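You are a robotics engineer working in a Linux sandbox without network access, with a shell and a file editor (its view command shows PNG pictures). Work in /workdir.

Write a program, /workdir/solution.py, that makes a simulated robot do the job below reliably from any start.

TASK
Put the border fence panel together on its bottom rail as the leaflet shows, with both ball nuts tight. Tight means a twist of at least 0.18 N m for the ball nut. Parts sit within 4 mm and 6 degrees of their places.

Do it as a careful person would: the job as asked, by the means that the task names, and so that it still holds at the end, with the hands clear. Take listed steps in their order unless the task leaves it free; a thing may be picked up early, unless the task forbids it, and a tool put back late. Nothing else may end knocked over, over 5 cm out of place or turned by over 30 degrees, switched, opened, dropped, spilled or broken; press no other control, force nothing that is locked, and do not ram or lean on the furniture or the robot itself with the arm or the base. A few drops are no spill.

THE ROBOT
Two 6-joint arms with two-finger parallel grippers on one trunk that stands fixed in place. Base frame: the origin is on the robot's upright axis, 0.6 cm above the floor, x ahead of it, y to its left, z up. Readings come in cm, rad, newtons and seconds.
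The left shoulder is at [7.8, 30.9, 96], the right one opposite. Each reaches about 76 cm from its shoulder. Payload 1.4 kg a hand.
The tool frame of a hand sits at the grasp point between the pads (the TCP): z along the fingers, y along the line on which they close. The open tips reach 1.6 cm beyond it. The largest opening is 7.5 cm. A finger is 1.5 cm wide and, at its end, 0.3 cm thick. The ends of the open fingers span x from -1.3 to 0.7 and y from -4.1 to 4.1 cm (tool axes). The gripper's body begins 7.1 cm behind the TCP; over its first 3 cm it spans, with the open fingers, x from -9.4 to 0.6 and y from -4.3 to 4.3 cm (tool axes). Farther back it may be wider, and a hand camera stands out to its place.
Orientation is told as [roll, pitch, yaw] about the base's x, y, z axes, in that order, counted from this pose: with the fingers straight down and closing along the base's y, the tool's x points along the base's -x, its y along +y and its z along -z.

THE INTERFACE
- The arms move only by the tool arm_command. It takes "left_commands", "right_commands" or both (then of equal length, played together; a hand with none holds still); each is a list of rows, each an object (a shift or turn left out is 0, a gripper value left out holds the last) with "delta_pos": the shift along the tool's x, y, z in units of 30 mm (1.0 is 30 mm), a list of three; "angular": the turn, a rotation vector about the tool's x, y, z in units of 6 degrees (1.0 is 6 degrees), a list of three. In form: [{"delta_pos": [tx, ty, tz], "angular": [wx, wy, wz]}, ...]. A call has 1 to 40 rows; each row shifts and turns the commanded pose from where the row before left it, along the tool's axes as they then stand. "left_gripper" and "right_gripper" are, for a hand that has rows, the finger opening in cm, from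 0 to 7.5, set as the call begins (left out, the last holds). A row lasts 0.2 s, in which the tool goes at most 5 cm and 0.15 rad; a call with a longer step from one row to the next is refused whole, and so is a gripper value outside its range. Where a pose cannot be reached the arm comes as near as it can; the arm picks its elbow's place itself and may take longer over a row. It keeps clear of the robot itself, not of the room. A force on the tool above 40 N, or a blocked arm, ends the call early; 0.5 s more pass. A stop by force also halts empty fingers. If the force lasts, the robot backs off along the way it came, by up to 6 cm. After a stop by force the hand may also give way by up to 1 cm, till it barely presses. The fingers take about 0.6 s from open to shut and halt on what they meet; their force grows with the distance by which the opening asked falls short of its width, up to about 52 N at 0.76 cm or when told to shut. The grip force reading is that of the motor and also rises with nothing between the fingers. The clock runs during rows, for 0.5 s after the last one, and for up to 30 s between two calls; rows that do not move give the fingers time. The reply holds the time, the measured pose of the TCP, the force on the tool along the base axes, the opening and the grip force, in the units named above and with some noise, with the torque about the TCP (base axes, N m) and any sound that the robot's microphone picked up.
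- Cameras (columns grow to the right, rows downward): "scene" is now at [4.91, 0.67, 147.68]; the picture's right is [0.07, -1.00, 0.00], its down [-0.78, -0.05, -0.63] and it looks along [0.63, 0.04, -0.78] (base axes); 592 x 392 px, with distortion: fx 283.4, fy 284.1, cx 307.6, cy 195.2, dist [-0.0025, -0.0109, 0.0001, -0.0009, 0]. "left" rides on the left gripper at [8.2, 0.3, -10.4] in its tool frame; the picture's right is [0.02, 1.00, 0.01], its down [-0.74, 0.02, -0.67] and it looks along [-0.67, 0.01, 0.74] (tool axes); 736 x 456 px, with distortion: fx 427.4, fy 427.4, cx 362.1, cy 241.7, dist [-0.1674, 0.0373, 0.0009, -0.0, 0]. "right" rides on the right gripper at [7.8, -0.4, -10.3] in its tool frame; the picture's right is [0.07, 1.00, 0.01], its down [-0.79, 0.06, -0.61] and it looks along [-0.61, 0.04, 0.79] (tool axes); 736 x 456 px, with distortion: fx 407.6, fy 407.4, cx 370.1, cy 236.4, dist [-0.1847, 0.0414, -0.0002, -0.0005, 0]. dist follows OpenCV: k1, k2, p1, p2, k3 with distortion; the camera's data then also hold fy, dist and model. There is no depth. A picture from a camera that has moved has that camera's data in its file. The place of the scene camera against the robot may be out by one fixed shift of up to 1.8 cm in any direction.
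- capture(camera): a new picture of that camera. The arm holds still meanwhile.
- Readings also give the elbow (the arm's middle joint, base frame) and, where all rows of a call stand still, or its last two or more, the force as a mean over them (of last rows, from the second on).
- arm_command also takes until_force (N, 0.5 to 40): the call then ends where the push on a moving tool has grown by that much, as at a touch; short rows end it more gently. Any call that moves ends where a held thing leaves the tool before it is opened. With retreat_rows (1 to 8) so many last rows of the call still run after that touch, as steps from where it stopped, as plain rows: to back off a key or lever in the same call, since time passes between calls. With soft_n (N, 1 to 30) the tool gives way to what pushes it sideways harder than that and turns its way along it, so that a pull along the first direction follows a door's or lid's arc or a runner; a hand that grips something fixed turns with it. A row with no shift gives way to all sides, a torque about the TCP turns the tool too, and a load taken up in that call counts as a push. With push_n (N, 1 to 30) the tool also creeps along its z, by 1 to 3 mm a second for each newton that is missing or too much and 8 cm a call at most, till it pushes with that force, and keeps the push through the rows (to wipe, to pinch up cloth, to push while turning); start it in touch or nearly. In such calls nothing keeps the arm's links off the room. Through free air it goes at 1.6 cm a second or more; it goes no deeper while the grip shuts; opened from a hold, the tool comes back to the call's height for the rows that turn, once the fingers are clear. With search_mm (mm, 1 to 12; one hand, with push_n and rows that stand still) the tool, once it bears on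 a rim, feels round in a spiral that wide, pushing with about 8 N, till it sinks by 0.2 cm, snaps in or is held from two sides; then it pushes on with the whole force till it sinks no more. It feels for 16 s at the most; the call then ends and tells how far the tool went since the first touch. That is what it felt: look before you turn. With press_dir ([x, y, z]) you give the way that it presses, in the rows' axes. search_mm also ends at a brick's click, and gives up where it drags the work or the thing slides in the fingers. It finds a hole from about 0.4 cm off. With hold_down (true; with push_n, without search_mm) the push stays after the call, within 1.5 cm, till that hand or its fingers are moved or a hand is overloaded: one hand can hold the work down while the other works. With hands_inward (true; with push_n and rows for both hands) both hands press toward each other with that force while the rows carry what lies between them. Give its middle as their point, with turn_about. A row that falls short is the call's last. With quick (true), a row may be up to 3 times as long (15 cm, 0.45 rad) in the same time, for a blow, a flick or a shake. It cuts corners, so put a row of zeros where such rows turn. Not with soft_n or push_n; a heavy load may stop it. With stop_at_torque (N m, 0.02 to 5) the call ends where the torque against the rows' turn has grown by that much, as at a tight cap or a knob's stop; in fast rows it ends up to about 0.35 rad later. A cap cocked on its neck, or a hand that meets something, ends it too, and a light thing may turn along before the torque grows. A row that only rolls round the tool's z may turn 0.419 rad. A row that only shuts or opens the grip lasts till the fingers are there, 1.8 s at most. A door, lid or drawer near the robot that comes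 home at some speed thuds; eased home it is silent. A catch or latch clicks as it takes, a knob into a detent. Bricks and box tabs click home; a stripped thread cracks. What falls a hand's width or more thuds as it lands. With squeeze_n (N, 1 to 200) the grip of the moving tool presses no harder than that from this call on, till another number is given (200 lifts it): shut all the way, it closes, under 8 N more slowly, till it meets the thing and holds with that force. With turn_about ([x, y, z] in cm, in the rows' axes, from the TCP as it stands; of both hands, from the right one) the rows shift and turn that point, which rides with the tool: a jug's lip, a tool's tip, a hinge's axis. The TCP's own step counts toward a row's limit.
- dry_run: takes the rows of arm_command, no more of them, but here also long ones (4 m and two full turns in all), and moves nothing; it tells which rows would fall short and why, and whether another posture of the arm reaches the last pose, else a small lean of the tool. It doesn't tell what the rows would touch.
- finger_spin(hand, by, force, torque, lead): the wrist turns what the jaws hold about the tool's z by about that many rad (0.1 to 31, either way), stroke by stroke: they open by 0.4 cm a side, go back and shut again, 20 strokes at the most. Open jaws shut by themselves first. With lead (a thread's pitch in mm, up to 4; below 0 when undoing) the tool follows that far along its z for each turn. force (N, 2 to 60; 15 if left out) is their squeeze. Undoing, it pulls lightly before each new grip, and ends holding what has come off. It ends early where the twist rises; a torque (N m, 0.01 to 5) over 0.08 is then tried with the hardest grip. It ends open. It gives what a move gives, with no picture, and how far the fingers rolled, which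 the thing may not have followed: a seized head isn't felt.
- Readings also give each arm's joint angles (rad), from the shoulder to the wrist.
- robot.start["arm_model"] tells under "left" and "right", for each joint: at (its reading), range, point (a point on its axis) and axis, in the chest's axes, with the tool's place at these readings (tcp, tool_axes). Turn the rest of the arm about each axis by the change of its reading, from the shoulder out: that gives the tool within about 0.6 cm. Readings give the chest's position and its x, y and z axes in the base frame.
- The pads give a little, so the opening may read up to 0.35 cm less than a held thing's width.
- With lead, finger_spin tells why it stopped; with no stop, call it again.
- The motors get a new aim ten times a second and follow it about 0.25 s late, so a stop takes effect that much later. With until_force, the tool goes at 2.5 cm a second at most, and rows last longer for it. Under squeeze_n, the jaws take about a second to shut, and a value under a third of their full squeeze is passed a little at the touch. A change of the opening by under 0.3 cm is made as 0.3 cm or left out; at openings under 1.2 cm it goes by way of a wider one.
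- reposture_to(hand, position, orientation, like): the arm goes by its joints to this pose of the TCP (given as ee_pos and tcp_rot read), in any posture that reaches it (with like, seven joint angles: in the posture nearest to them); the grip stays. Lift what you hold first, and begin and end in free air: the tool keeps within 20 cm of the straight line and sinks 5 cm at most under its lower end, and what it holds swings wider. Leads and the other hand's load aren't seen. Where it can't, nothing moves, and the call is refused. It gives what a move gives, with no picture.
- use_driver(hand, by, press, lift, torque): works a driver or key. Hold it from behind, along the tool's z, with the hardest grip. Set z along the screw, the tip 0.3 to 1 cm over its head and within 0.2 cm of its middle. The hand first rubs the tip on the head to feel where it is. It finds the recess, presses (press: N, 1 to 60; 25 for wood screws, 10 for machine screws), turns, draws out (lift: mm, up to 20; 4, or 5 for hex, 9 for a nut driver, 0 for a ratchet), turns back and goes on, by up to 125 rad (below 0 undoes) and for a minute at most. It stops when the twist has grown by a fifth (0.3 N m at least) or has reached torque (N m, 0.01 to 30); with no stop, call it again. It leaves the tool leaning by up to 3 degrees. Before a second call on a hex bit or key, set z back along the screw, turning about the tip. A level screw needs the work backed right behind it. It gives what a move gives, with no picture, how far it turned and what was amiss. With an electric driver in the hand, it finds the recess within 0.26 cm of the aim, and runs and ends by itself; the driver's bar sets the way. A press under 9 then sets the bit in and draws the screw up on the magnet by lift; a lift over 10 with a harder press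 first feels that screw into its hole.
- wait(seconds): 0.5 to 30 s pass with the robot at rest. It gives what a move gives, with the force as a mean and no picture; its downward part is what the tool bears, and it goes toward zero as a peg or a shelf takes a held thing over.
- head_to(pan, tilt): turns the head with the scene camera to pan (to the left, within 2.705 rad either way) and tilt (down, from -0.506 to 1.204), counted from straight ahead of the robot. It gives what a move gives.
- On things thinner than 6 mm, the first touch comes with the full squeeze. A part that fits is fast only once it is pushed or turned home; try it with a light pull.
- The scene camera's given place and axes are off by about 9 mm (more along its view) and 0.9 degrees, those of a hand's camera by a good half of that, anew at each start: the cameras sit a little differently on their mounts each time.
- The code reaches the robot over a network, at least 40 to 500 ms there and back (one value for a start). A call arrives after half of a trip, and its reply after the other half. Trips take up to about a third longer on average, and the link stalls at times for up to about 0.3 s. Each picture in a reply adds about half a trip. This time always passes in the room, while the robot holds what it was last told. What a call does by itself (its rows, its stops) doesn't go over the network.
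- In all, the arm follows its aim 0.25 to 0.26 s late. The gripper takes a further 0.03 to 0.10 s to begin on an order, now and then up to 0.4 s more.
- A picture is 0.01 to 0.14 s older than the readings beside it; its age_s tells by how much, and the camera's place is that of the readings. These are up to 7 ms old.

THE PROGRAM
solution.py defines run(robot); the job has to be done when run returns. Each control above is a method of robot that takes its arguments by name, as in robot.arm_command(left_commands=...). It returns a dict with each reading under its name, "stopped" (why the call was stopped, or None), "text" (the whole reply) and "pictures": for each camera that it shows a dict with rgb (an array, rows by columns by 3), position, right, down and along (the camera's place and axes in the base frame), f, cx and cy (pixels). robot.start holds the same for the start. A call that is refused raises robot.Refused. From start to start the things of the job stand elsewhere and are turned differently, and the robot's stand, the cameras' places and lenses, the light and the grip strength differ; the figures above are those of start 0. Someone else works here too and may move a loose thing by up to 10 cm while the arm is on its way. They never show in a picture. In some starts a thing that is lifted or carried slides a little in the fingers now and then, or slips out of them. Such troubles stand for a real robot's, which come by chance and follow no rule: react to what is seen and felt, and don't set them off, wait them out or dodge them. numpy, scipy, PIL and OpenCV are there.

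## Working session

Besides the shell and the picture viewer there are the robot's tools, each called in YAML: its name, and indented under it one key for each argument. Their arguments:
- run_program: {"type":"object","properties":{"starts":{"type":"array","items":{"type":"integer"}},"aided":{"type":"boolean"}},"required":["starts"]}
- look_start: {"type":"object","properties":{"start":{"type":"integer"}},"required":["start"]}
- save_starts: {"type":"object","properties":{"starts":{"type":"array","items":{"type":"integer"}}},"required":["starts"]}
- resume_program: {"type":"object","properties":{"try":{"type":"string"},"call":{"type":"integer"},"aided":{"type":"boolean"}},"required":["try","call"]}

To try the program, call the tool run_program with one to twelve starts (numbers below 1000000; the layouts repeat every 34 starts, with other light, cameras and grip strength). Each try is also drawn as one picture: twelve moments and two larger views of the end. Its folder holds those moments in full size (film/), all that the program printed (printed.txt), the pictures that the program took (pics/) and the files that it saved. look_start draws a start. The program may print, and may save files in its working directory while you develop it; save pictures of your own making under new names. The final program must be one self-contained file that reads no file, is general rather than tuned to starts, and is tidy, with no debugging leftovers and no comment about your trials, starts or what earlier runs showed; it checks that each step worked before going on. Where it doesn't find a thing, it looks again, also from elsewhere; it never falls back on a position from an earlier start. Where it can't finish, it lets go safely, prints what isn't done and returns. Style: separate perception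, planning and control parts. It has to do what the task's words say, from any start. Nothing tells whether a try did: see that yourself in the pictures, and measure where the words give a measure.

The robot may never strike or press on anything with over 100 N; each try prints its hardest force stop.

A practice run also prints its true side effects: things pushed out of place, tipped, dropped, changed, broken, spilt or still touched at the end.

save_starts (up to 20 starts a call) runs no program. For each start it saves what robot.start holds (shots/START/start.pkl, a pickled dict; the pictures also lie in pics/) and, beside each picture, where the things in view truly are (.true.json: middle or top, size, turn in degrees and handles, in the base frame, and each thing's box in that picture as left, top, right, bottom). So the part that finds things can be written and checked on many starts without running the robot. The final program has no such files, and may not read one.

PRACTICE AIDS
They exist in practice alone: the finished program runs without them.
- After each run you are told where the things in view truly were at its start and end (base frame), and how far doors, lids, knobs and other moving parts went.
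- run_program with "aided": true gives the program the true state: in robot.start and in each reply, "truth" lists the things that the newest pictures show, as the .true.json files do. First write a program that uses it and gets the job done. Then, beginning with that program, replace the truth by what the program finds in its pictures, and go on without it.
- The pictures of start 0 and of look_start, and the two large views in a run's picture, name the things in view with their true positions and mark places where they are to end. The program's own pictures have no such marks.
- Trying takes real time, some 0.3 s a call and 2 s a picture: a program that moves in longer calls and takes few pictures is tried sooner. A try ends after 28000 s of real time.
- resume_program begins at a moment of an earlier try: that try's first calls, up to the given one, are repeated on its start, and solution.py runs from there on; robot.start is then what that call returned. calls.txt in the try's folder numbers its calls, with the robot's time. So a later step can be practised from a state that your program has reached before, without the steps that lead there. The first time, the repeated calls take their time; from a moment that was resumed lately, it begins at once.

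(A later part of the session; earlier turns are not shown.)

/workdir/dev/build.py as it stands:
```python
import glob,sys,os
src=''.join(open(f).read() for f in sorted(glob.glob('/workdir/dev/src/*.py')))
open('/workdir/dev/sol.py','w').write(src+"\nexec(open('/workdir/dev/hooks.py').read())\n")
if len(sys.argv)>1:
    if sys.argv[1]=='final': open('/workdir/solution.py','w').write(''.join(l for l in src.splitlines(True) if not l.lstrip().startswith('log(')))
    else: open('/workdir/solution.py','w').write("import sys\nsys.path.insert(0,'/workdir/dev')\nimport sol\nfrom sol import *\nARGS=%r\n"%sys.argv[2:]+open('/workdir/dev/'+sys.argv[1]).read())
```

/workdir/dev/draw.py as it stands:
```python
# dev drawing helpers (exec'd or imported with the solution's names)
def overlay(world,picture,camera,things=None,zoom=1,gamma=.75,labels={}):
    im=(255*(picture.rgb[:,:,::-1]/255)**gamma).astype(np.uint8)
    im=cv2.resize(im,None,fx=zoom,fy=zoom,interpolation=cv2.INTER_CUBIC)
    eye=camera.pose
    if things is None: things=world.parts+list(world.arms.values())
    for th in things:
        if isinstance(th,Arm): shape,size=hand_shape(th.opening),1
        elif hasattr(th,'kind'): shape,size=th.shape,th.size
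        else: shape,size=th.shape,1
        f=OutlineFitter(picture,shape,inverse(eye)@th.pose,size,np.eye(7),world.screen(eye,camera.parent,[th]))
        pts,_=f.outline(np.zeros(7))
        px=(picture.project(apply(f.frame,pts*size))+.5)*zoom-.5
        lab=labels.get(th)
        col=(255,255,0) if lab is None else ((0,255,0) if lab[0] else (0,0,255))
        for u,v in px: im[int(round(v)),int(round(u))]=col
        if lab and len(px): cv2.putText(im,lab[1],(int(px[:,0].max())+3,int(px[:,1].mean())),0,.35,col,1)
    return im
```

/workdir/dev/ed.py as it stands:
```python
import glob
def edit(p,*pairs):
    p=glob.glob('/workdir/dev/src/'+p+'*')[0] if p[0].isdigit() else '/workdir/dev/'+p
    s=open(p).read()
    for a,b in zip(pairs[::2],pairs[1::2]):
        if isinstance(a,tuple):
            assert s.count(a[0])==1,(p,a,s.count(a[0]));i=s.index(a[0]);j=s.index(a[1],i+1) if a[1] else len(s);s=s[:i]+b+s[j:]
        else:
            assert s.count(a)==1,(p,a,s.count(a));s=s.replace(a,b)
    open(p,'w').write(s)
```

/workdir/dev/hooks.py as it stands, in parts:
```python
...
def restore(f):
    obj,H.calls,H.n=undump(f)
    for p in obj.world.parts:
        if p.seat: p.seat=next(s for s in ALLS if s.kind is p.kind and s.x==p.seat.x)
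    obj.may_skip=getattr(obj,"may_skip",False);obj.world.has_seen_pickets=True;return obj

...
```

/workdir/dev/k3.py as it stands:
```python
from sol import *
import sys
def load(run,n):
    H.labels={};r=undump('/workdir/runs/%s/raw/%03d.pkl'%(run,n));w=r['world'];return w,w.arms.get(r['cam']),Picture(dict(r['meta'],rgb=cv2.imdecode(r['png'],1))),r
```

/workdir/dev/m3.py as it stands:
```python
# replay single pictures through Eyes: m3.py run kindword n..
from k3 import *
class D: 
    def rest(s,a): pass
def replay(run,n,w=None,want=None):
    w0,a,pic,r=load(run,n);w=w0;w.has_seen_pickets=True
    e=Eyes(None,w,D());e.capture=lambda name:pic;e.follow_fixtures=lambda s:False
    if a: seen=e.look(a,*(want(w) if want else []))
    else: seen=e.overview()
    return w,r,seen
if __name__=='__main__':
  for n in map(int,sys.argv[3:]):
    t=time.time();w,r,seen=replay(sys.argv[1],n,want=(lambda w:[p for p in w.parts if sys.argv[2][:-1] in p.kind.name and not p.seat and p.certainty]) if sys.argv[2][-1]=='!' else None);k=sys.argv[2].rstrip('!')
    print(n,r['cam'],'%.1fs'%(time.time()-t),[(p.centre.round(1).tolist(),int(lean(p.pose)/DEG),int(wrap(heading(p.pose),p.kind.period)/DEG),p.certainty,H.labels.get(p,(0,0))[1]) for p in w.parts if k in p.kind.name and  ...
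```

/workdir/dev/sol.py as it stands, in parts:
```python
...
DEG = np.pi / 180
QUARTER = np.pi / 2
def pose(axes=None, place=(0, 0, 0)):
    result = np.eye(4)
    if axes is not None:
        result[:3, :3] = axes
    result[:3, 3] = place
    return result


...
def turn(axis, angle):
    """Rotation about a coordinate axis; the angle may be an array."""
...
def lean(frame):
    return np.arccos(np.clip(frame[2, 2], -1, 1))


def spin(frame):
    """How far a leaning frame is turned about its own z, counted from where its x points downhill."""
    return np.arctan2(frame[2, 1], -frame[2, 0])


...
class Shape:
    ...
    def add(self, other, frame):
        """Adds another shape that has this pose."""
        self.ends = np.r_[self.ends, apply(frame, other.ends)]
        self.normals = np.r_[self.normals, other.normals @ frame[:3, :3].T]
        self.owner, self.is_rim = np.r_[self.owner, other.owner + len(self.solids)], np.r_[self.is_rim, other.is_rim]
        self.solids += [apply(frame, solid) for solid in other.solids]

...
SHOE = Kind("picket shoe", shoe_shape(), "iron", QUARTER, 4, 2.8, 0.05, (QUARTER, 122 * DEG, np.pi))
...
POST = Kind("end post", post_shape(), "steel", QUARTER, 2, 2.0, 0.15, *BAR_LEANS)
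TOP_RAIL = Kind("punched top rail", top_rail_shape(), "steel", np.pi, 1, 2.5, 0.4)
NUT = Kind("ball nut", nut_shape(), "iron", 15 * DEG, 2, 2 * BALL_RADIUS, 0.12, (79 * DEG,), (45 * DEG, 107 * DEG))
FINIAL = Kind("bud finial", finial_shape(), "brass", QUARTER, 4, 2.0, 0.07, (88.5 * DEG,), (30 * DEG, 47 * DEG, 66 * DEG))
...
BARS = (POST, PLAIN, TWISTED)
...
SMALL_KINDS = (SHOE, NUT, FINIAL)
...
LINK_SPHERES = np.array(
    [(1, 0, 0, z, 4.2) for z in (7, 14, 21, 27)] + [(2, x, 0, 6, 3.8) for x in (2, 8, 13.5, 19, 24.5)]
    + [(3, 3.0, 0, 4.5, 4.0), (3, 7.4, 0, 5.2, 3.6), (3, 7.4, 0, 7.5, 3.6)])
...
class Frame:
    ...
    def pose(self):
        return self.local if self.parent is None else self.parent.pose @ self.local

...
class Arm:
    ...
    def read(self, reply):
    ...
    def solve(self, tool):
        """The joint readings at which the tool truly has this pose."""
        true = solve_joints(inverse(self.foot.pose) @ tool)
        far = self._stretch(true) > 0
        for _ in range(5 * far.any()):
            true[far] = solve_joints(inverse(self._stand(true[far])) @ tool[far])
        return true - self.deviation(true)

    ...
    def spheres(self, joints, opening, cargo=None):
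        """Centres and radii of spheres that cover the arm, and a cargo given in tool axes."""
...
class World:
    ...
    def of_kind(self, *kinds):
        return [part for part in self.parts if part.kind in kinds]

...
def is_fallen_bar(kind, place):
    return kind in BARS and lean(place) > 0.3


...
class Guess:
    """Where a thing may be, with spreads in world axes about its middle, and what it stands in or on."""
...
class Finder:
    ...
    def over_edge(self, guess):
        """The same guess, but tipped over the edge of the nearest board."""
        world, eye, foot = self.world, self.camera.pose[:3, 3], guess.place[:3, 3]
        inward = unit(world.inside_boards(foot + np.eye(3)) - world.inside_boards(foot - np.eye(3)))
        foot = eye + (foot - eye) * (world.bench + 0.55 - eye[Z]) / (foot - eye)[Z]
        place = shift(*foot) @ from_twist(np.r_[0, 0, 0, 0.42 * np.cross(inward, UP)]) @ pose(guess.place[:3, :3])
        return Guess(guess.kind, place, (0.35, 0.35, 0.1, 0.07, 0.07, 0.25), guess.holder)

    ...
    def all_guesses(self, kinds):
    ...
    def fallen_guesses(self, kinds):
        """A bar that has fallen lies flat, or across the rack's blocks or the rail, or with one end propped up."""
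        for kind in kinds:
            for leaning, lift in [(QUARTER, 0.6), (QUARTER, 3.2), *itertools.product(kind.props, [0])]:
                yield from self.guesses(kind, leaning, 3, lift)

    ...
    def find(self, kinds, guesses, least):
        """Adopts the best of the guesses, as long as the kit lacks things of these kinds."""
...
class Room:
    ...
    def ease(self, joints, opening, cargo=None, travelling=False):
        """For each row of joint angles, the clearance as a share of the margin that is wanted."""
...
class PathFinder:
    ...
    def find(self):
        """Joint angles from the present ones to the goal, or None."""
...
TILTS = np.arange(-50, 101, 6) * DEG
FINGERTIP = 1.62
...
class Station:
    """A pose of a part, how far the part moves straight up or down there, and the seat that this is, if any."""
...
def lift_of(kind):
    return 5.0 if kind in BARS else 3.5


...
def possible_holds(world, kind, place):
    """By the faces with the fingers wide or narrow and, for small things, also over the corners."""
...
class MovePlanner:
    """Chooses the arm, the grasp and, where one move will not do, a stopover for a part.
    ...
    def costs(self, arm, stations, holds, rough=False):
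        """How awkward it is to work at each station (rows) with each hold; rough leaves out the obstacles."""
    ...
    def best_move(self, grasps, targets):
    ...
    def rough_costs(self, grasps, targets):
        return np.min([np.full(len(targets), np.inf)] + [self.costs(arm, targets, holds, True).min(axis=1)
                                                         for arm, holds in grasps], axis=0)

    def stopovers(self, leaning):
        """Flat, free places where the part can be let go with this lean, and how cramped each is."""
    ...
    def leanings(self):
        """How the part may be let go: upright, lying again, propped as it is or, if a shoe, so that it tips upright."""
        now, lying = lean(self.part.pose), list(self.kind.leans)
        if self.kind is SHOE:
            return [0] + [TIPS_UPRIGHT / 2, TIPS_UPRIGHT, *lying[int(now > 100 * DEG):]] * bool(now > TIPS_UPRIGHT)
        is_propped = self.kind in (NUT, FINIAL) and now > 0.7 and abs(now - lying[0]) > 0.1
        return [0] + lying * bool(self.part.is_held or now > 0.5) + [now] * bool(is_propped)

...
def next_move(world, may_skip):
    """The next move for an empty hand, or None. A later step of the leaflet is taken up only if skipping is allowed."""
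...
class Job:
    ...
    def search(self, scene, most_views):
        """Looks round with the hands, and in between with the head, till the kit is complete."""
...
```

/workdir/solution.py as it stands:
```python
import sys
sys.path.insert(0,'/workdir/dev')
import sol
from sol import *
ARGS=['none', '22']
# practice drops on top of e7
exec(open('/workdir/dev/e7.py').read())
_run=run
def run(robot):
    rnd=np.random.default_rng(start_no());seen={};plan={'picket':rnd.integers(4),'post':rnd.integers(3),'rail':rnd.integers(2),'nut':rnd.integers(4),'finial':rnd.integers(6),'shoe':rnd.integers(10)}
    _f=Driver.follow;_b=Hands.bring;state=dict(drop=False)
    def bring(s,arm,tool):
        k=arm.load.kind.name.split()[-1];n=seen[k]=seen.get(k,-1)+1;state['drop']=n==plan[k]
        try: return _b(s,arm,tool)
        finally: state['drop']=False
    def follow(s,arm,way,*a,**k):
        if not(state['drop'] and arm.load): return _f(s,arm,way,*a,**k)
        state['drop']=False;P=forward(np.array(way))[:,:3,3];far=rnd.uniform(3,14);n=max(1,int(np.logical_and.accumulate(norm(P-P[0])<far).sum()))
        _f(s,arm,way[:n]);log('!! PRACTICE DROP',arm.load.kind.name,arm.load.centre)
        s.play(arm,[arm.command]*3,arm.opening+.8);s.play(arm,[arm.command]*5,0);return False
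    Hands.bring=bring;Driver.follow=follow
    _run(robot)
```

View /workdir/tmp/a.png

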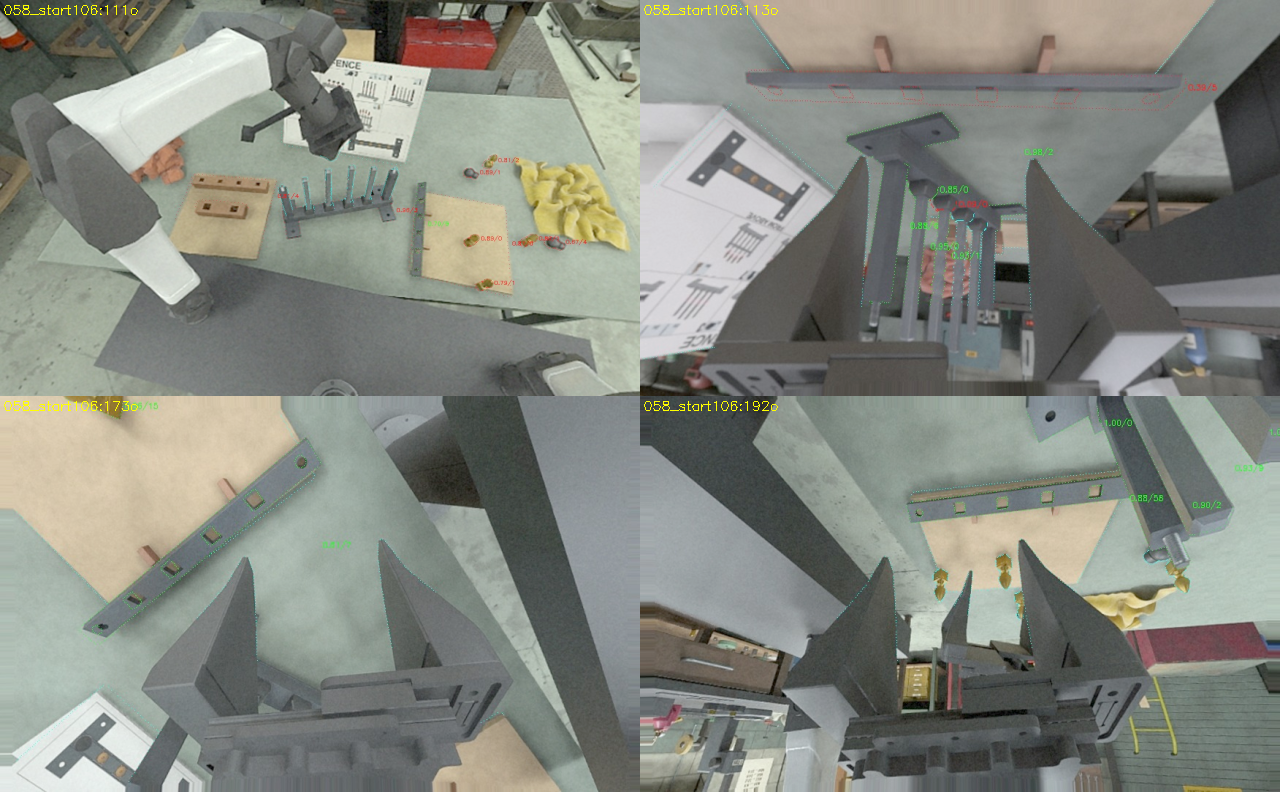

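```bash
cd /workdir/dev; python3 - <<'E'
from ed import edit
edit('40','''                        yield self.over_edge(guess)
''','''                        yield self.over_edge(guess)
                    for roll in (-0.55, 0.55) * (kind is TOP_RAIL and self.is_close):
                        yield Guess(kind, guess.place @ turn(X, roll), (0.6, 0.6, 0.6, 0.15, 0.15, 0.03), guess.holder)
''','''        is_fallen = leaning > 0.5 and not (kind is NUT and 1 < leaning < QUARTER)
        return oddness + is_fallen * (1 if kind is FINIAL and self.is_close else 2)
''','''        is_fallen = leaning > 0.5 and not (kind is NUT and 1 < leaning < QUARTER)
        return oddness + is_fallen * (1 if kind in (FINIAL, TOP_RAIL) and self.is_close else 2)
''')
edit('52','''slides a shoe or a nut to where the fingers can get round it."""
        if self.kind not in (SHOE, NUT) or''','''slides a small part to where the fingers can get round it."""
        if self.kind not in SMALL_KINDS or''')
E
python3 build.py; cat > r10.py <<'E'
from sol import *
import time
j=restore('/workdir/runs/058_start119/ck_907.pkl');w=j.world;t=time.time();m=next_move(w,False);print('119',m and (m.is_shove,m.cost,m.target.pose[:3,3]),time.time()-t)
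j=restore('/workdir/runs/058_start112/ck_405.pkl');w=j.world
p=[p for p in w.of_kind(POST) if not p.seat][0];pl=MovePlanner(w,p);print(p.pose,spin(p.pose)/DEG)
for h in possible_holds(w,p.kind,p.pose)[:1]:
    print(len(h.poses))
    for a in w.arms.values():
        c=pl.costs(a,[Station(p.pose,lift_of(p.kind))],h,True)[0];c2=pl.costs(a,[Station(p.pose,lift_of(p.kind))],h)[0]
        print(a.name,[(round(float(x[2,3]),1),int(np.arccos(-x[2,2])/DEG),round(float(k),1),round(float(k2),1)) for x,k,k2 in zip(h.poses,c,c2) if np.isfinite(k)])
for l in pl.leanings():
    so,cr=pl.stopovers(l);print(l,len(so),np.isfinite(pl.rough_costs(pl.grasps,so)).sum())
print(TILTS/DEG)
E
OMP_NUM_THREADS=1 python3 r10.py; OMP_NUM_THREADS=1 python3 m3.py 058_start106 top 113 173 192 199 2>&1 | cut -c1-200; grep -n "def lift_of" -A6 src/52_moves.py; grep -n "def resting" -A12 src/10_model.py; grep -n "def spin" -A5 src/10_model.py
```

```text
119 (True, np.float64(7.628089112431509), array([30.7 ,  8.68, 75.01])) 13.870787858963013
[[-0.32 -0.04  0.95 46.75]
 [-0.05  1.    0.02 39.66]
 [-0.95 -0.04 -0.32 80.47]
 [ 0.    0.    0.    1.  ]] -2.3308034642949833
86
left [(10.5, 118, 0.8, 0.8), (10.4, 124, 0.0, 0.0)]
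right []
0 150 0
1.5707963267948966 82 21
[-50. -44. -38. -32. -26. -20. -14.  -8.  -2.   4.  10.  16.  22.  28.  34.  40.  46.  52.  58.  64.  70.  76.  82.  88.  94. 100.]
113 right 1.4s [([39.4, -14.0, 76.0], 0, 0, 0, '0.40/5')] []
173 left 1.9s [([39.8, -14.1, 75.5], 31, 0, 1, '0.94/14')] []
192 left 1.9s [([39.7, -13.9, 75.4], 25, 1, 1, '0.91/2')] []
199 left 1.6s [([39.6, -13.9, 75.7], 0, 0, 0, 0), ([18.9, -5.5, 74.6], 6, 82, 1, '0.75/5')] []
102:def lift_of(kind):
103-    return 5.0 if kind in BARS else 3.5
104-
105-
106-def lowest_bulge(tools):
107-    """The height of the lowest of the hand's camera, body and wrist."""
108-    return (tools[..., Z, :3] @ HAND_BULGES.T + tools[..., Z, 3:]).min(axis=-1)
399:    def resting(self, leaning, size):
400-        """The pose in which it rests with this lean, with its middle over the origin."""
401-        turned = turn(Y, leaning)
402-        lowest = min(apply(turned, solid)[:, 2].min() for solid in self.shape.solids)
403-        return shift(*-size * np.r_[apply(turned, self.shape.centre)[:2], lowest]) @ turned
404-
405-    def settled(self, place, size):
406-        """The pose into which it tips when it is let go in this one."""
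407-        leaning, spun = min((0, *self.leans), key=lambda each: abs(each - lean(place))), turn(Z, spin(place))
408-        return place @ inverse(self.resting(lean(place), size) @ spun) @ self.resting(leaning, size) @ spun
409-
410-
411-BAR_LEANS = (QUARTER,), (28 * DEG, 50 * DEG, 74 * DEG, 106 * DEG)
103:def spin(frame):
104-    """How far a leaning frame is turned about its own z, counted from where its x points downhill."""
105-    return np.arctan2(frame[2, 1], -frame[2, 0])
106-
107-
108-def wrap(angle, period=2 * np.pi):
```

```bash
cd /workdir/dev; cat > r10.py <<'E'
from sol import *
j=restore('/workdir/runs/058_start112/ck_405.pkl');w=j.world
p=[p for p in w.of_kind(POST) if not p.seat][0];pl=MovePlanner(w,p)
so,cr=pl.stopovers(QUARTER);print(pl.best_move(pl.grasps,so) is not None)
a,h=pl.grasps[0];r=pl.rough_costs(pl.grasps,so)
for i in np.argsort(r)[:4]:
    q=a.solve(so[i].pose@h.poses);ok=np.isfinite(q).all(1);c,rad=a.spheres(q[ok][0],h.opening);k=np.argmin((c[:,2]-rad)[2:])+2
    print(so[i].pose[:3,3],pl.rooms[a].ease(q[ok],h.opening),k,len(LINK_SPHERES),c[k],rad[k],w.bench)
print(h.poses[:,:3,3])
E
OMP_NUM_THREADS=1 python3 r10.py; OMP_NUM_THREADS=1 python3 p2.py 058_start107 42.2 17.1 76.3 6 100 185
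```

```text
False
[25.72 49.36 75.39] [-0.96 -0.96] 14 12 [31.75 58.59 74.3 ] 0.1519491525423729 74.37103855159512
[23.67 51.25 75.39] [-0.96 -0.96] 14 12 [32.75 57.49 74.3 ] 0.1519491525423729 74.37103855159512
[25.38 51.97 75.39] [-0.96 -0.96] 14 12 [34.96 57.42 74.3 ] 0.1519491525423729 74.37103855159512
[19.95 55.68 75.39] [-0.96 -0.96] 14 12 [28.58 62.53 74.3 ] 0.1519491525423729 74.37103855159512
[[-0.33 -0.   10.43]
 [-0.35 -0.   10.47]]
9
```

View /workdir/tmp/a.png

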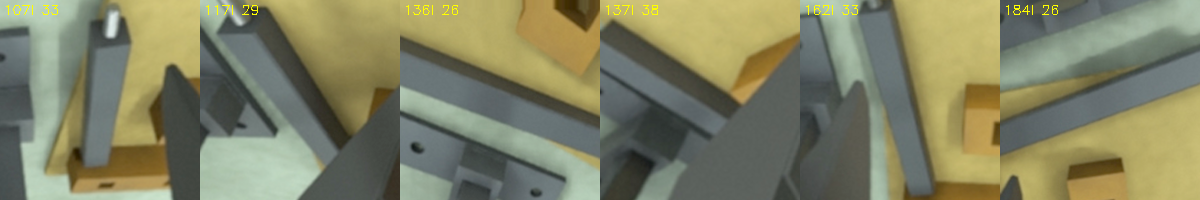

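```bash
cd /workdir/dev; python3 - <<'E'
from ed import edit
edit('52','''            depth = np.clip(FINGERTIP + 0.25 - height, 0.4, 1.3)
''','''            depth = np.clip(FINGERTIP + 0.25 - height, 1.0 if kind is POST and lean(place) > 1 else 0.4, 1.3)
''')
E
python3 build.py; cat > r10.py <<'E'
from sol import *
j=restore('/workdir/runs/058_start112/ck_405.pkl');w=j.world;m=next_move(w,False);print(m and (m.cost,m.target.pose[:3,3],lean(m.target.pose)))
E
OMP_NUM_THREADS=1 python3 r10.py; OMP_NUM_THREADS=1 python3 m3.py 058_start107 post 107 117 162 184 2>&1 | cut -c1-260; grep -E " pic (9[7-9]|10[0-9]|11[0-8]) " ../runs/058_start107/log.txt | grep -oE "pic [0-9]+ .|!?po:[0-9.]+" | tr '\n' ' '; sed -n 1,84p src/40_finder.py | grep -n "def changed" -A8;  grep -n "def uncovered" -A22 src/40_finder.py
```

```text
(np.float64(1.4626617286746646), array([19.95, 59.32, 75.39]), np.float64(1.5707963267948966))
107 left 0.5s [([69.8, -23.8, 83.4], 0, -8, 0, 0)] [([42.2, 17.1, 76.3], 90, 86.0)]
117 left 0.4s [([83.8, -28.4, 83.4], 0, -11, 0, 0)] [([42.2, 17.1, 76.3], 90, 86.0)]
162 left 0.4s [([83.8, -28.4, 83.3], 0, -10, 0, 0)] [([42.2, 17.1, 76.3], 90, 86.0)]
184 left 0.5s [([83.9, -28.4, 83.3], 0, -11, 0, 0)] [([42.2, 17.1, 76.3], 90, 86.0)]
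pic 97 r pic 98 r pic 99 l po:0.84 pic 100 r pic 101 r pic 102 r pic 103 r pic 104 r pic 105 r pic 106 r pic 107 l po:0.93 pic 108 s !po:0.63 pic 109 r po:0.86 pic 110 s !po:0.68 pic 111 r pic 112 s !po:0.70 pic 113 l po:0.69 pic 114 r pic 115 r pic 116 r po:0.73 pic 117 l po:0.93 pic 118 l 76:    def changed(self):
77-        """Which pixels may show something that was not there when the head first saw the bench."""
78-        return self.is_close or norm(cv2.GaussianBlur(self.picture.rgb - self.world.first_sight, (0, 0), 1.0)) > 9
79-
80-    def _colours(self):
81-        """How warm each pixel is and which material it may show, judged against the colour of the bench."""
82-        rgb = cv2.GaussianBlur(self.picture.rgb, (0, 0), 0.7)
83-        spots = bench_grid(self.world, 1.0, (28, -60), (80, 60))
84-        if self.world.front is not None:
58:    def uncovered(self, boards=False, cloths=True, blocks=True):
59-        """Which pixels show neither the robot nor a known thing."""
60-        world, eye, mask = self.world, self.camera.pose, self.picture.valid.astype(np.uint8)
61-        known = [part for part in world.parts if part not in self.unknown and (blocks or part.kind is not RACK)]
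62-        solids = [apply(part.pose, solid * part.size) for part in known
63-                  for solid in part.shape.solids[int(part.kind in (RACK, BOARD) and not boards):]]
64-        solids += [apply(world.table.pose, list(itertools.product(*zip(low + (0, 2, 1), high - (0, 2, 3)))))
65-                   for low, high in world.cloth_boxes() if cloths] + ROBOT_BODY.solids[:1]
66-        for arm in world.arms.values():
67-            solids += [apply(arm.pose, solid) for solid in hand_shape(arm.opening).solids]
68-            if arm is not self.camera.parent:
69-                solids += [centre + ring(0, radius + 0.5, sides=12) @ eye[:3, :3].T
70-                           for centre, radius in zip(*arm.spheres(arm.joints, arm.opening))]
71-        for solid in solids:
72-            if ((solid - eye[:3, 3]) @ eye[:3, 2]).min() > 1:
73-                cv2.fillConvexPoly(mask, cv2.convexHull(np.round(self.pixels(solid)).astype(np.int32)), 0)
74-        return cv2.erode(mask, np.ones((3, 3), np.uint8)) > 0
75-
76-    def changed(self):
77-        """Which pixels may show something that was not there when the head first saw the bench."""
78-        return self.is_close or norm(cv2.GaussianBlur(self.picture.rgb - self.world.first_sight, (0, 0), 1.0)) > 9
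79-
80-    def _colours(self):
```

```bash
cd /workdir/dev; python3 - <<'E'
from ed import edit
edit('40',('            self.find(kinds, self.all_guesses(kinds), least)\n','        unexplained = self'),'''            self.find(kinds, itertools.chain(self.all_guesses(kinds), self.fallen_guesses(kinds)), least)
''','''or with one end propped up."""
        for kind in kinds:
''','''or with one end propped up."""
        world = self.world
        standing = [part for part in world.of_kind(*kinds)
                    if part.parent is not world.table or part.certainty and not is_fallen_bar(part.kind, part.pose)]
        may_have_fallen = kinds[0] in BARS and world.has_seen_pickets and len(standing) < sum(kind.count for kind in kinds)
        for kind in kinds * may_have_fallen:
''')
E
python3 build.py; grep -n "has_seen_pickets" src/*; OMP_NUM_THREADS=1 python3 m3.py 058_start107 post 107 108 110 112 117 162 184 2>&1 | cut -c1-260; cat e7.py; cat e17.py; ls ../runs/058_start106/ck_5[0-1]* ../runs/058_start107/ck_{33,40}* ../runs/058_start112/ck_3[789]* ../runs/058_start119/ck_8[78]*
```

```text
src/30_belief.py:88:            self.world.has_seen_pickets |= not self.world.missing(PLAIN, TWISTED)
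src/30_belief.py:295:    has_seen_pickets, first_sight = False, None
src/40_finder.py:226:        may_have_fallen = kinds[0] in BARS and world.has_seen_pickets and len(standing) < sum(kind.count for kind in kinds)
src/50_plan.py:35:        if arm and not world.has_seen_pickets:
107 left 8.2s [([69.8, -23.8, 83.4], 0, -8, 0, 0), ([41.6, 17.1, 76.6], 88, -5, 1, '0.88/0')] [([42.2, 17.1, 76.3], 90, 86.0)]
108 scene 2.2s [([40.8, 16.4, 79.5], 90, -4, 0, '0.88/1')] [([42.2, 17.1, 76.3], 90, 86.0)]
110 scene 2.1s [([40.7, 16.4, 79.5], 90, -3, 0, '0.89/1')] [([42.2, 17.1, 76.3], 90, 86.0)]
112 scene 2.1s [([40.8, 16.4, 79.5], 90, -3, 0, '0.87/1')] [([42.2, 17.1, 76.3], 90, 86.0)]
117 left 4.8s [([83.8, -28.4, 83.4], 0, -11, 0, 0), ([41.9, 17.3, 76.5], 89, 16, 1, '0.91/3')] [([42.2, 17.1, 76.3], 90, 86.0)]
162 left 3.9s [([83.8, -28.4, 83.3], 0, -10, 0, 0), ([41.8, 17.3, 76.8], 87, -33, 1, '0.92/1')] [([42.2, 17.1, 76.3], 90, 86.0)]
184 left 5.2s [([83.9, -28.4, 83.3], 0, -11, 0, 0), ([42.1, 17.2, 76.4], 89, -12, 1, '0.92/3')] [([42.2, 17.1, 76.3], 90, 86.0)]
import traceback
def run(robot):
    robot=Spy(robot);stop=ARGS[0];most=int(ARGS[1])
    if len(ARGS)>2:
        j=restore('/workdir/runs/'+[a for a in ARGS[2].split(',') if 'start%d/'%start_no() in a][0]);H.world=j.world
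        for k,v in dict(part=None,bound_for=(),idle_steps=0).items(): j.__dict__.setdefault(k,v)
        if len(ARGS)>3: exec(ARGS[3],dict(globals(),j=j,w=j.world))
    else:
        j=Job(robot);H.world=j.world
        if not any(j.attempt(j.prepare) for _ in range(3)): return
        H.world=j.world;checkpoint(j,'prepared')
        if start_no()%34<22: log('AUDIT',audit(j.world,saved_truth(start_no()%34)))
    w=j.world;setbacks=0
    try:
      for _ in range(MOST_STEPS):
        if open_seats(w) and stop in open_seats(w)[0].kind.name or setbacks>=most: break
        r=j.attempt(j.step);setbacks+=r is None
        if r is False: break
        checkpoint(j,'')
      checkpoint(j,'end')
      j.stand_clear()
      if stop=='none': j.report()
    except Exception: log(traceback.format_exc())
    flush_overlay()
# practice drops on top of e7
exec(open('/workdir/dev/e7.py').read())
_run=run
def run(robot):
    rnd=np.random.default_rng(start_no());seen={};plan={'picket':rnd.integers(4),'post':rnd.integers(3),'rail':rnd.integers(2),'nut':rnd.integers(4),'finial':rnd.integers(6),'shoe':rnd.integers(10)}
    _f=Driver.follow;_b=Hands.bring;state=dict(drop=False)
    def bring(s,arm,tool):
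        k=arm.load.kind.name.split()[-1];n=seen[k]=seen.get(k,-1)+1;state['drop']=n==plan[k]
        try: return _b(s,arm,tool)
        finally: state['drop']=False
    def follow(s,arm,way,*a,**k):
        if not(state['drop'] and arm.load): return _f(s,arm,way,*a,**k)
        state['drop']=False;P=forward(np.array(way))[:,:3,3];far=rnd.uniform(3,14);n=max(1,int(np.logical_and.accumulate(norm(P-P[0])<far).sum()))
        _f(s,arm,way[:n]);log('!! PRACTICE DROP',arm.load.kind.name,arm.load.centre)
        s.play(arm,[arm.command]*3,arm.opening+.8);s.play(arm,[arm.command]*5,0);return False
    Hands.bring=bring;Driver.follow=follow
    _run(robot)
../runs/058_start106/ck_505.pkl
../runs/058_start107/ck_331.pkl
../runs/058_start107/ck_404.pkl
../runs/058_start112/ck_379.pkl
../runs/058_start112/ck_387.pkl
../runs/058_start112/ck_393.pkl
../runs/058_start112/ck_399.pkl
../runs/058_start119/ck_875.pkl
../runs/058_start119/ck_889.pkl
```

```bash
cd /workdir/dev; sed -i "s/robot=Spy(robot);stop=ARGS\[0\];/robot=Spy(robot);stop=dict(a.split(':') for a in ARGS[0].split(',')).get(str(start_no()),'none') if ':' in ARGS[0] else ARGS[0];/" e7.py; python3 build.py e7.py 106:nut,107:post,112:top 8 058_start106/ck_505.pkl,058_start107/ck_331.pkl,058_start112/ck_379.pkl,058_start119/ck_875.pkl
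```

```text
(no output)
```

resume_program:
  try: "058_start107"
  call: 331
  aided: true

```text
start 107: the program ran to its end; ended at 1589 s after 539 calls; force stops 0; side effects: none; picture: runs/059_start107/film.png
truly, at the start (base frame, cm): bottom rail middle [39.8, -3.2, 76.2], turned -98.0 degrees; picket shoe middle [33.3, 29.1, 76.1], turned 12.0 degrees; plain picket middle [57.5, 33.9, 84.9], turned -20.0 degrees; bud finial middle [54.9, -20.4, 77.4], turned -100.0 degrees; picket shoe middle [60.1, 4.7, 75.2], turned 114.0 degrees; twisted picket middle [56.0, 28.3, 85.9], turned -101.0 degrees; bud finial middle [31.2, -38.9, 78.2], turned 174.0 degrees; picket shoe middle [49.5, 48.2, 75.2], turned -22.0 degrees; twisted picket middle [54.6, 22.7, 85.9], turned 75.0 degrees; bud finial middle [38.1, -35.0, 78.2], turned -138.0 degrees; picket shoe middle [59.7, 11.0, 75.2], turned -174.0 degrees; plain picket middle [53.1, 17.2, 84.9], turned -15.0 degrees; bud finial middle [38.2, -46.7, 78.2], turned 133.0 degrees; end post middle [47.2, 31.7, 84.2], turned -14.0 degrees; end post middle [45.2, 24.1, 84.2], turned 75.0 degrees; punched top rail middle [40.1, -29.3, 76.8], turned 162.0 degrees
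truly, at the end (base frame, cm): bottom rail middle [39.8, -3.2, 76.2], turned -98.0 degrees; picket shoe middle [40.2, -0.5, 78.8], turned 82.0 degrees; plain picket middle [38.6, -11.5, 85.2], turned 81.0 degrees; bud finial middle [54.9, -20.4, 77.4], turned -100.0 degrees; picket shoe middle [38.7, -11.5, 78.8], turned -9.0 degrees; twisted picket middle [40.2, -0.5, 86.2], turned -98.0 degrees; bud finial middle [31.2, -38.9, 78.2], turned 174.0 degrees; picket shoe middle [40.9, 5.0, 78.8], turned -8.0 degrees; twisted picket middle [39.4, -6.0, 86.2], turned 82.0 degrees; bud finial middle [38.1, -35.0, 78.2], turned -138.0 degrees; picket shoe middle [39.4, -6.0, 78.8], turned 172.0 degrees; plain picket middle [41.0, 5.0, 85.2], turned -8.0 degrees; bud finial middle [38.2, -46.7, 78.2], turned 133.0 degrees; end post middle [47.2, 31.7, 84.2], turned -14.0 degrees; end post middle [45.2, 24.0, 84.2], turned 75.0 degrees; punched top rail middle [40.1, -29.3, 76.8], turned 162.0 degrees
Setback: a fitted part has left its place.
Setback: the picket shoe is not in the fingers.
```

resume_program:
  try: "058_start106"
  call: 505
  aided: true

```text
start 106: the program ran to its end; ended at 1205 s after 58 calls; force stops 0; side effects: none; picture: runs/060_start106/film.png
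truly, at the start (base frame, cm): bottom rail middle [40.2, 8.5, 75.3], turned -66.0 degrees; picket shoe middle [24.8, 23.6, 74.4], turned -32.0 degrees; plain picket middle [40.5, 48.6, 83.7], turned 92.0 degrees; bud finial middle [41.0, -41.2, 76.5], turned 43.0 degrees; picket shoe middle [47.9, 46.7, 74.4], turned 66.0 degrees; twisted picket middle [43.4, 41.6, 84.6], turned 11.0 degrees; bud finial middle [25.9, -29.4, 77.3], turned 123.0 degrees; picket shoe middle [25.1, 11.9, 74.4], turned -68.0 degrees; twisted picket middle [41.8, 37.7, 84.6], turned 2.0 degrees; bud finial middle [37.3, -26.7, 77.3], turned 33.0 degrees; picket shoe middle [25.1, 50.0, 75.3], turned -109.0 degrees; plain picket middle [42.4, 32.3, 83.7], turned 97.0 degrees; bud finial middle [66.6, -33.0, 76.5], turned 91.0 degrees; end post middle [32.1, 43.2, 83.0], turned 98.0 degrees; end post middle [33.0, 35.7, 83.0], turned -175.0 degrees; punched top rail middle [38.6, -15.9, 76.0], turned 0.0 degrees
truly, at the end (base frame, cm): bottom rail middle [40.2, 8.5, 75.3], turned -66.0 degrees; picket shoe middle [41.3, 6.1, 77.8], turned 24.0 degrees; plain picket middle [37.0, 15.8, 84.0], turned 114.0 degrees; bud finial middle [41.0, -41.2, 76.5], turned 43.0 degrees; picket shoe middle [43.5, 1.3, 77.8], turned -66.0 degrees; twisted picket middle [39.2, 10.9, 84.9], turned -66.0 degrees; bud finial middle [26.1, -30.0, 77.3], turned 123.0 degrees; picket shoe middle [37.0, 15.8, 77.8], turned 24.0 degrees; twisted picket middle [41.3, 6.1, 84.9], turned -66.0 degrees; bud finial middle [37.4, -27.4, 77.3], turned 33.0 degrees; picket shoe middle [39.1, 11.0, 77.8], turned 114.0 degrees; plain picket middle [43.5, 1.3, 84.0], turned 114.0 degrees; bud finial middle [66.6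, -33.0, 76.5], turned 91.0 degrees; end post middle [45.6, -3.5, 83.3], turned 24.0 degrees; end post middle [34.9, 20.6, 83.3], turned 114.0 degrees; punched top rail middle [40.3, 8.5, 90.2], turned -66.0 degrees
```

resume_program:
  try: "058_start112"
  call: 379
  aided: true

```text
start 112: the program ran to its end; ended at 871 s after 57 calls; force stops 0; side effects: none; picture: runs/061_start112/film.png
truly, at the start (base frame, cm): bottom rail middle [47.9, 2.4, 76.2], turned -89.0 degrees; picket shoe middle [37.4, 56.6, 75.3], turned 130.0 degrees; plain picket middle [47.4, 45.6, 85.2], turned 100.0 degrees; bud finial middle [38.1, -7.0, 77.4], turned 83.0 degrees; picket shoe middle [46.5, 22.3, 75.9], turned 93.0 degrees; twisted picket middle [48.4, 39.8, 86.2], turned 100.0 degrees; bud finial middle [69.6, -30.1, 77.4], turned -10.0 degrees; picket shoe middle [62.9, 27.6, 75.3], turned -65.0 degrees; twisted picket middle [49.4, 34.0, 86.2], turned 9.0 degrees; bud finial middle [45.5, -29.7, 78.3], turned -56.0 degrees; picket shoe middle [27.4, 9.9, 75.3], turned -82.0 degrees; plain picket middle [50.5, 28.2, 85.2], turned -164.0 degrees; bud finial middle [59.6, -40.3, 78.3], turned 110.0 degrees; end post middle [38.7, 39.2, 84.4], turned 100.0 degrees; end post middle [40.1, 31.2, 84.4], turned 100.0 degrees; punched top rail middle [47.4, -21.0, 76.5], turned 19.0 degrees
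truly, at the end (base frame, cm): bottom rail middle [47.9, 2.4, 76.2], turned -89.0 degrees; picket shoe middle [47.7, 10.9, 78.9], turned 90.0 degrees; plain picket middle [48.0, -6.2, 85.5], turned 90.0 degrees; bud finial middle [38.1, -7.0, 77.4], turned 83.0 degrees; picket shoe middle [47.9, -6.2, 78.9], turned 90.0 degrees; twisted picket middle [47.8, 5.2, 86.5], turned 91.0 degrees; bud finial middle [69.6, -30.1, 77.4], turned -10.0 degrees; picket shoe middle [47.9, -0.5, 78.9], turned -89.0 degrees; twisted picket middle [47.9, -0.5, 86.5], turned 1.0 degrees; bud finial middle [45.5, -29.7, 78.3], turned -56.0 degrees; picket shoe middle [47.8, 5.2, 78.9], turned 1.0 degrees; plain picket middle [47.7, 10.9, 85.5], turned -180.0 degrees; bud finial middle [59.6, -40.3, 78.3], turned 110.0 degrees; end post middle [48.1, -11.9, 84.7], turned 91.0 degrees; end post middle [47.7, 16.6, 84.7], turned 92.0 degrees; punched top rail middle [47.4, -21.0, 76.5], turned 19.0 degrees
```

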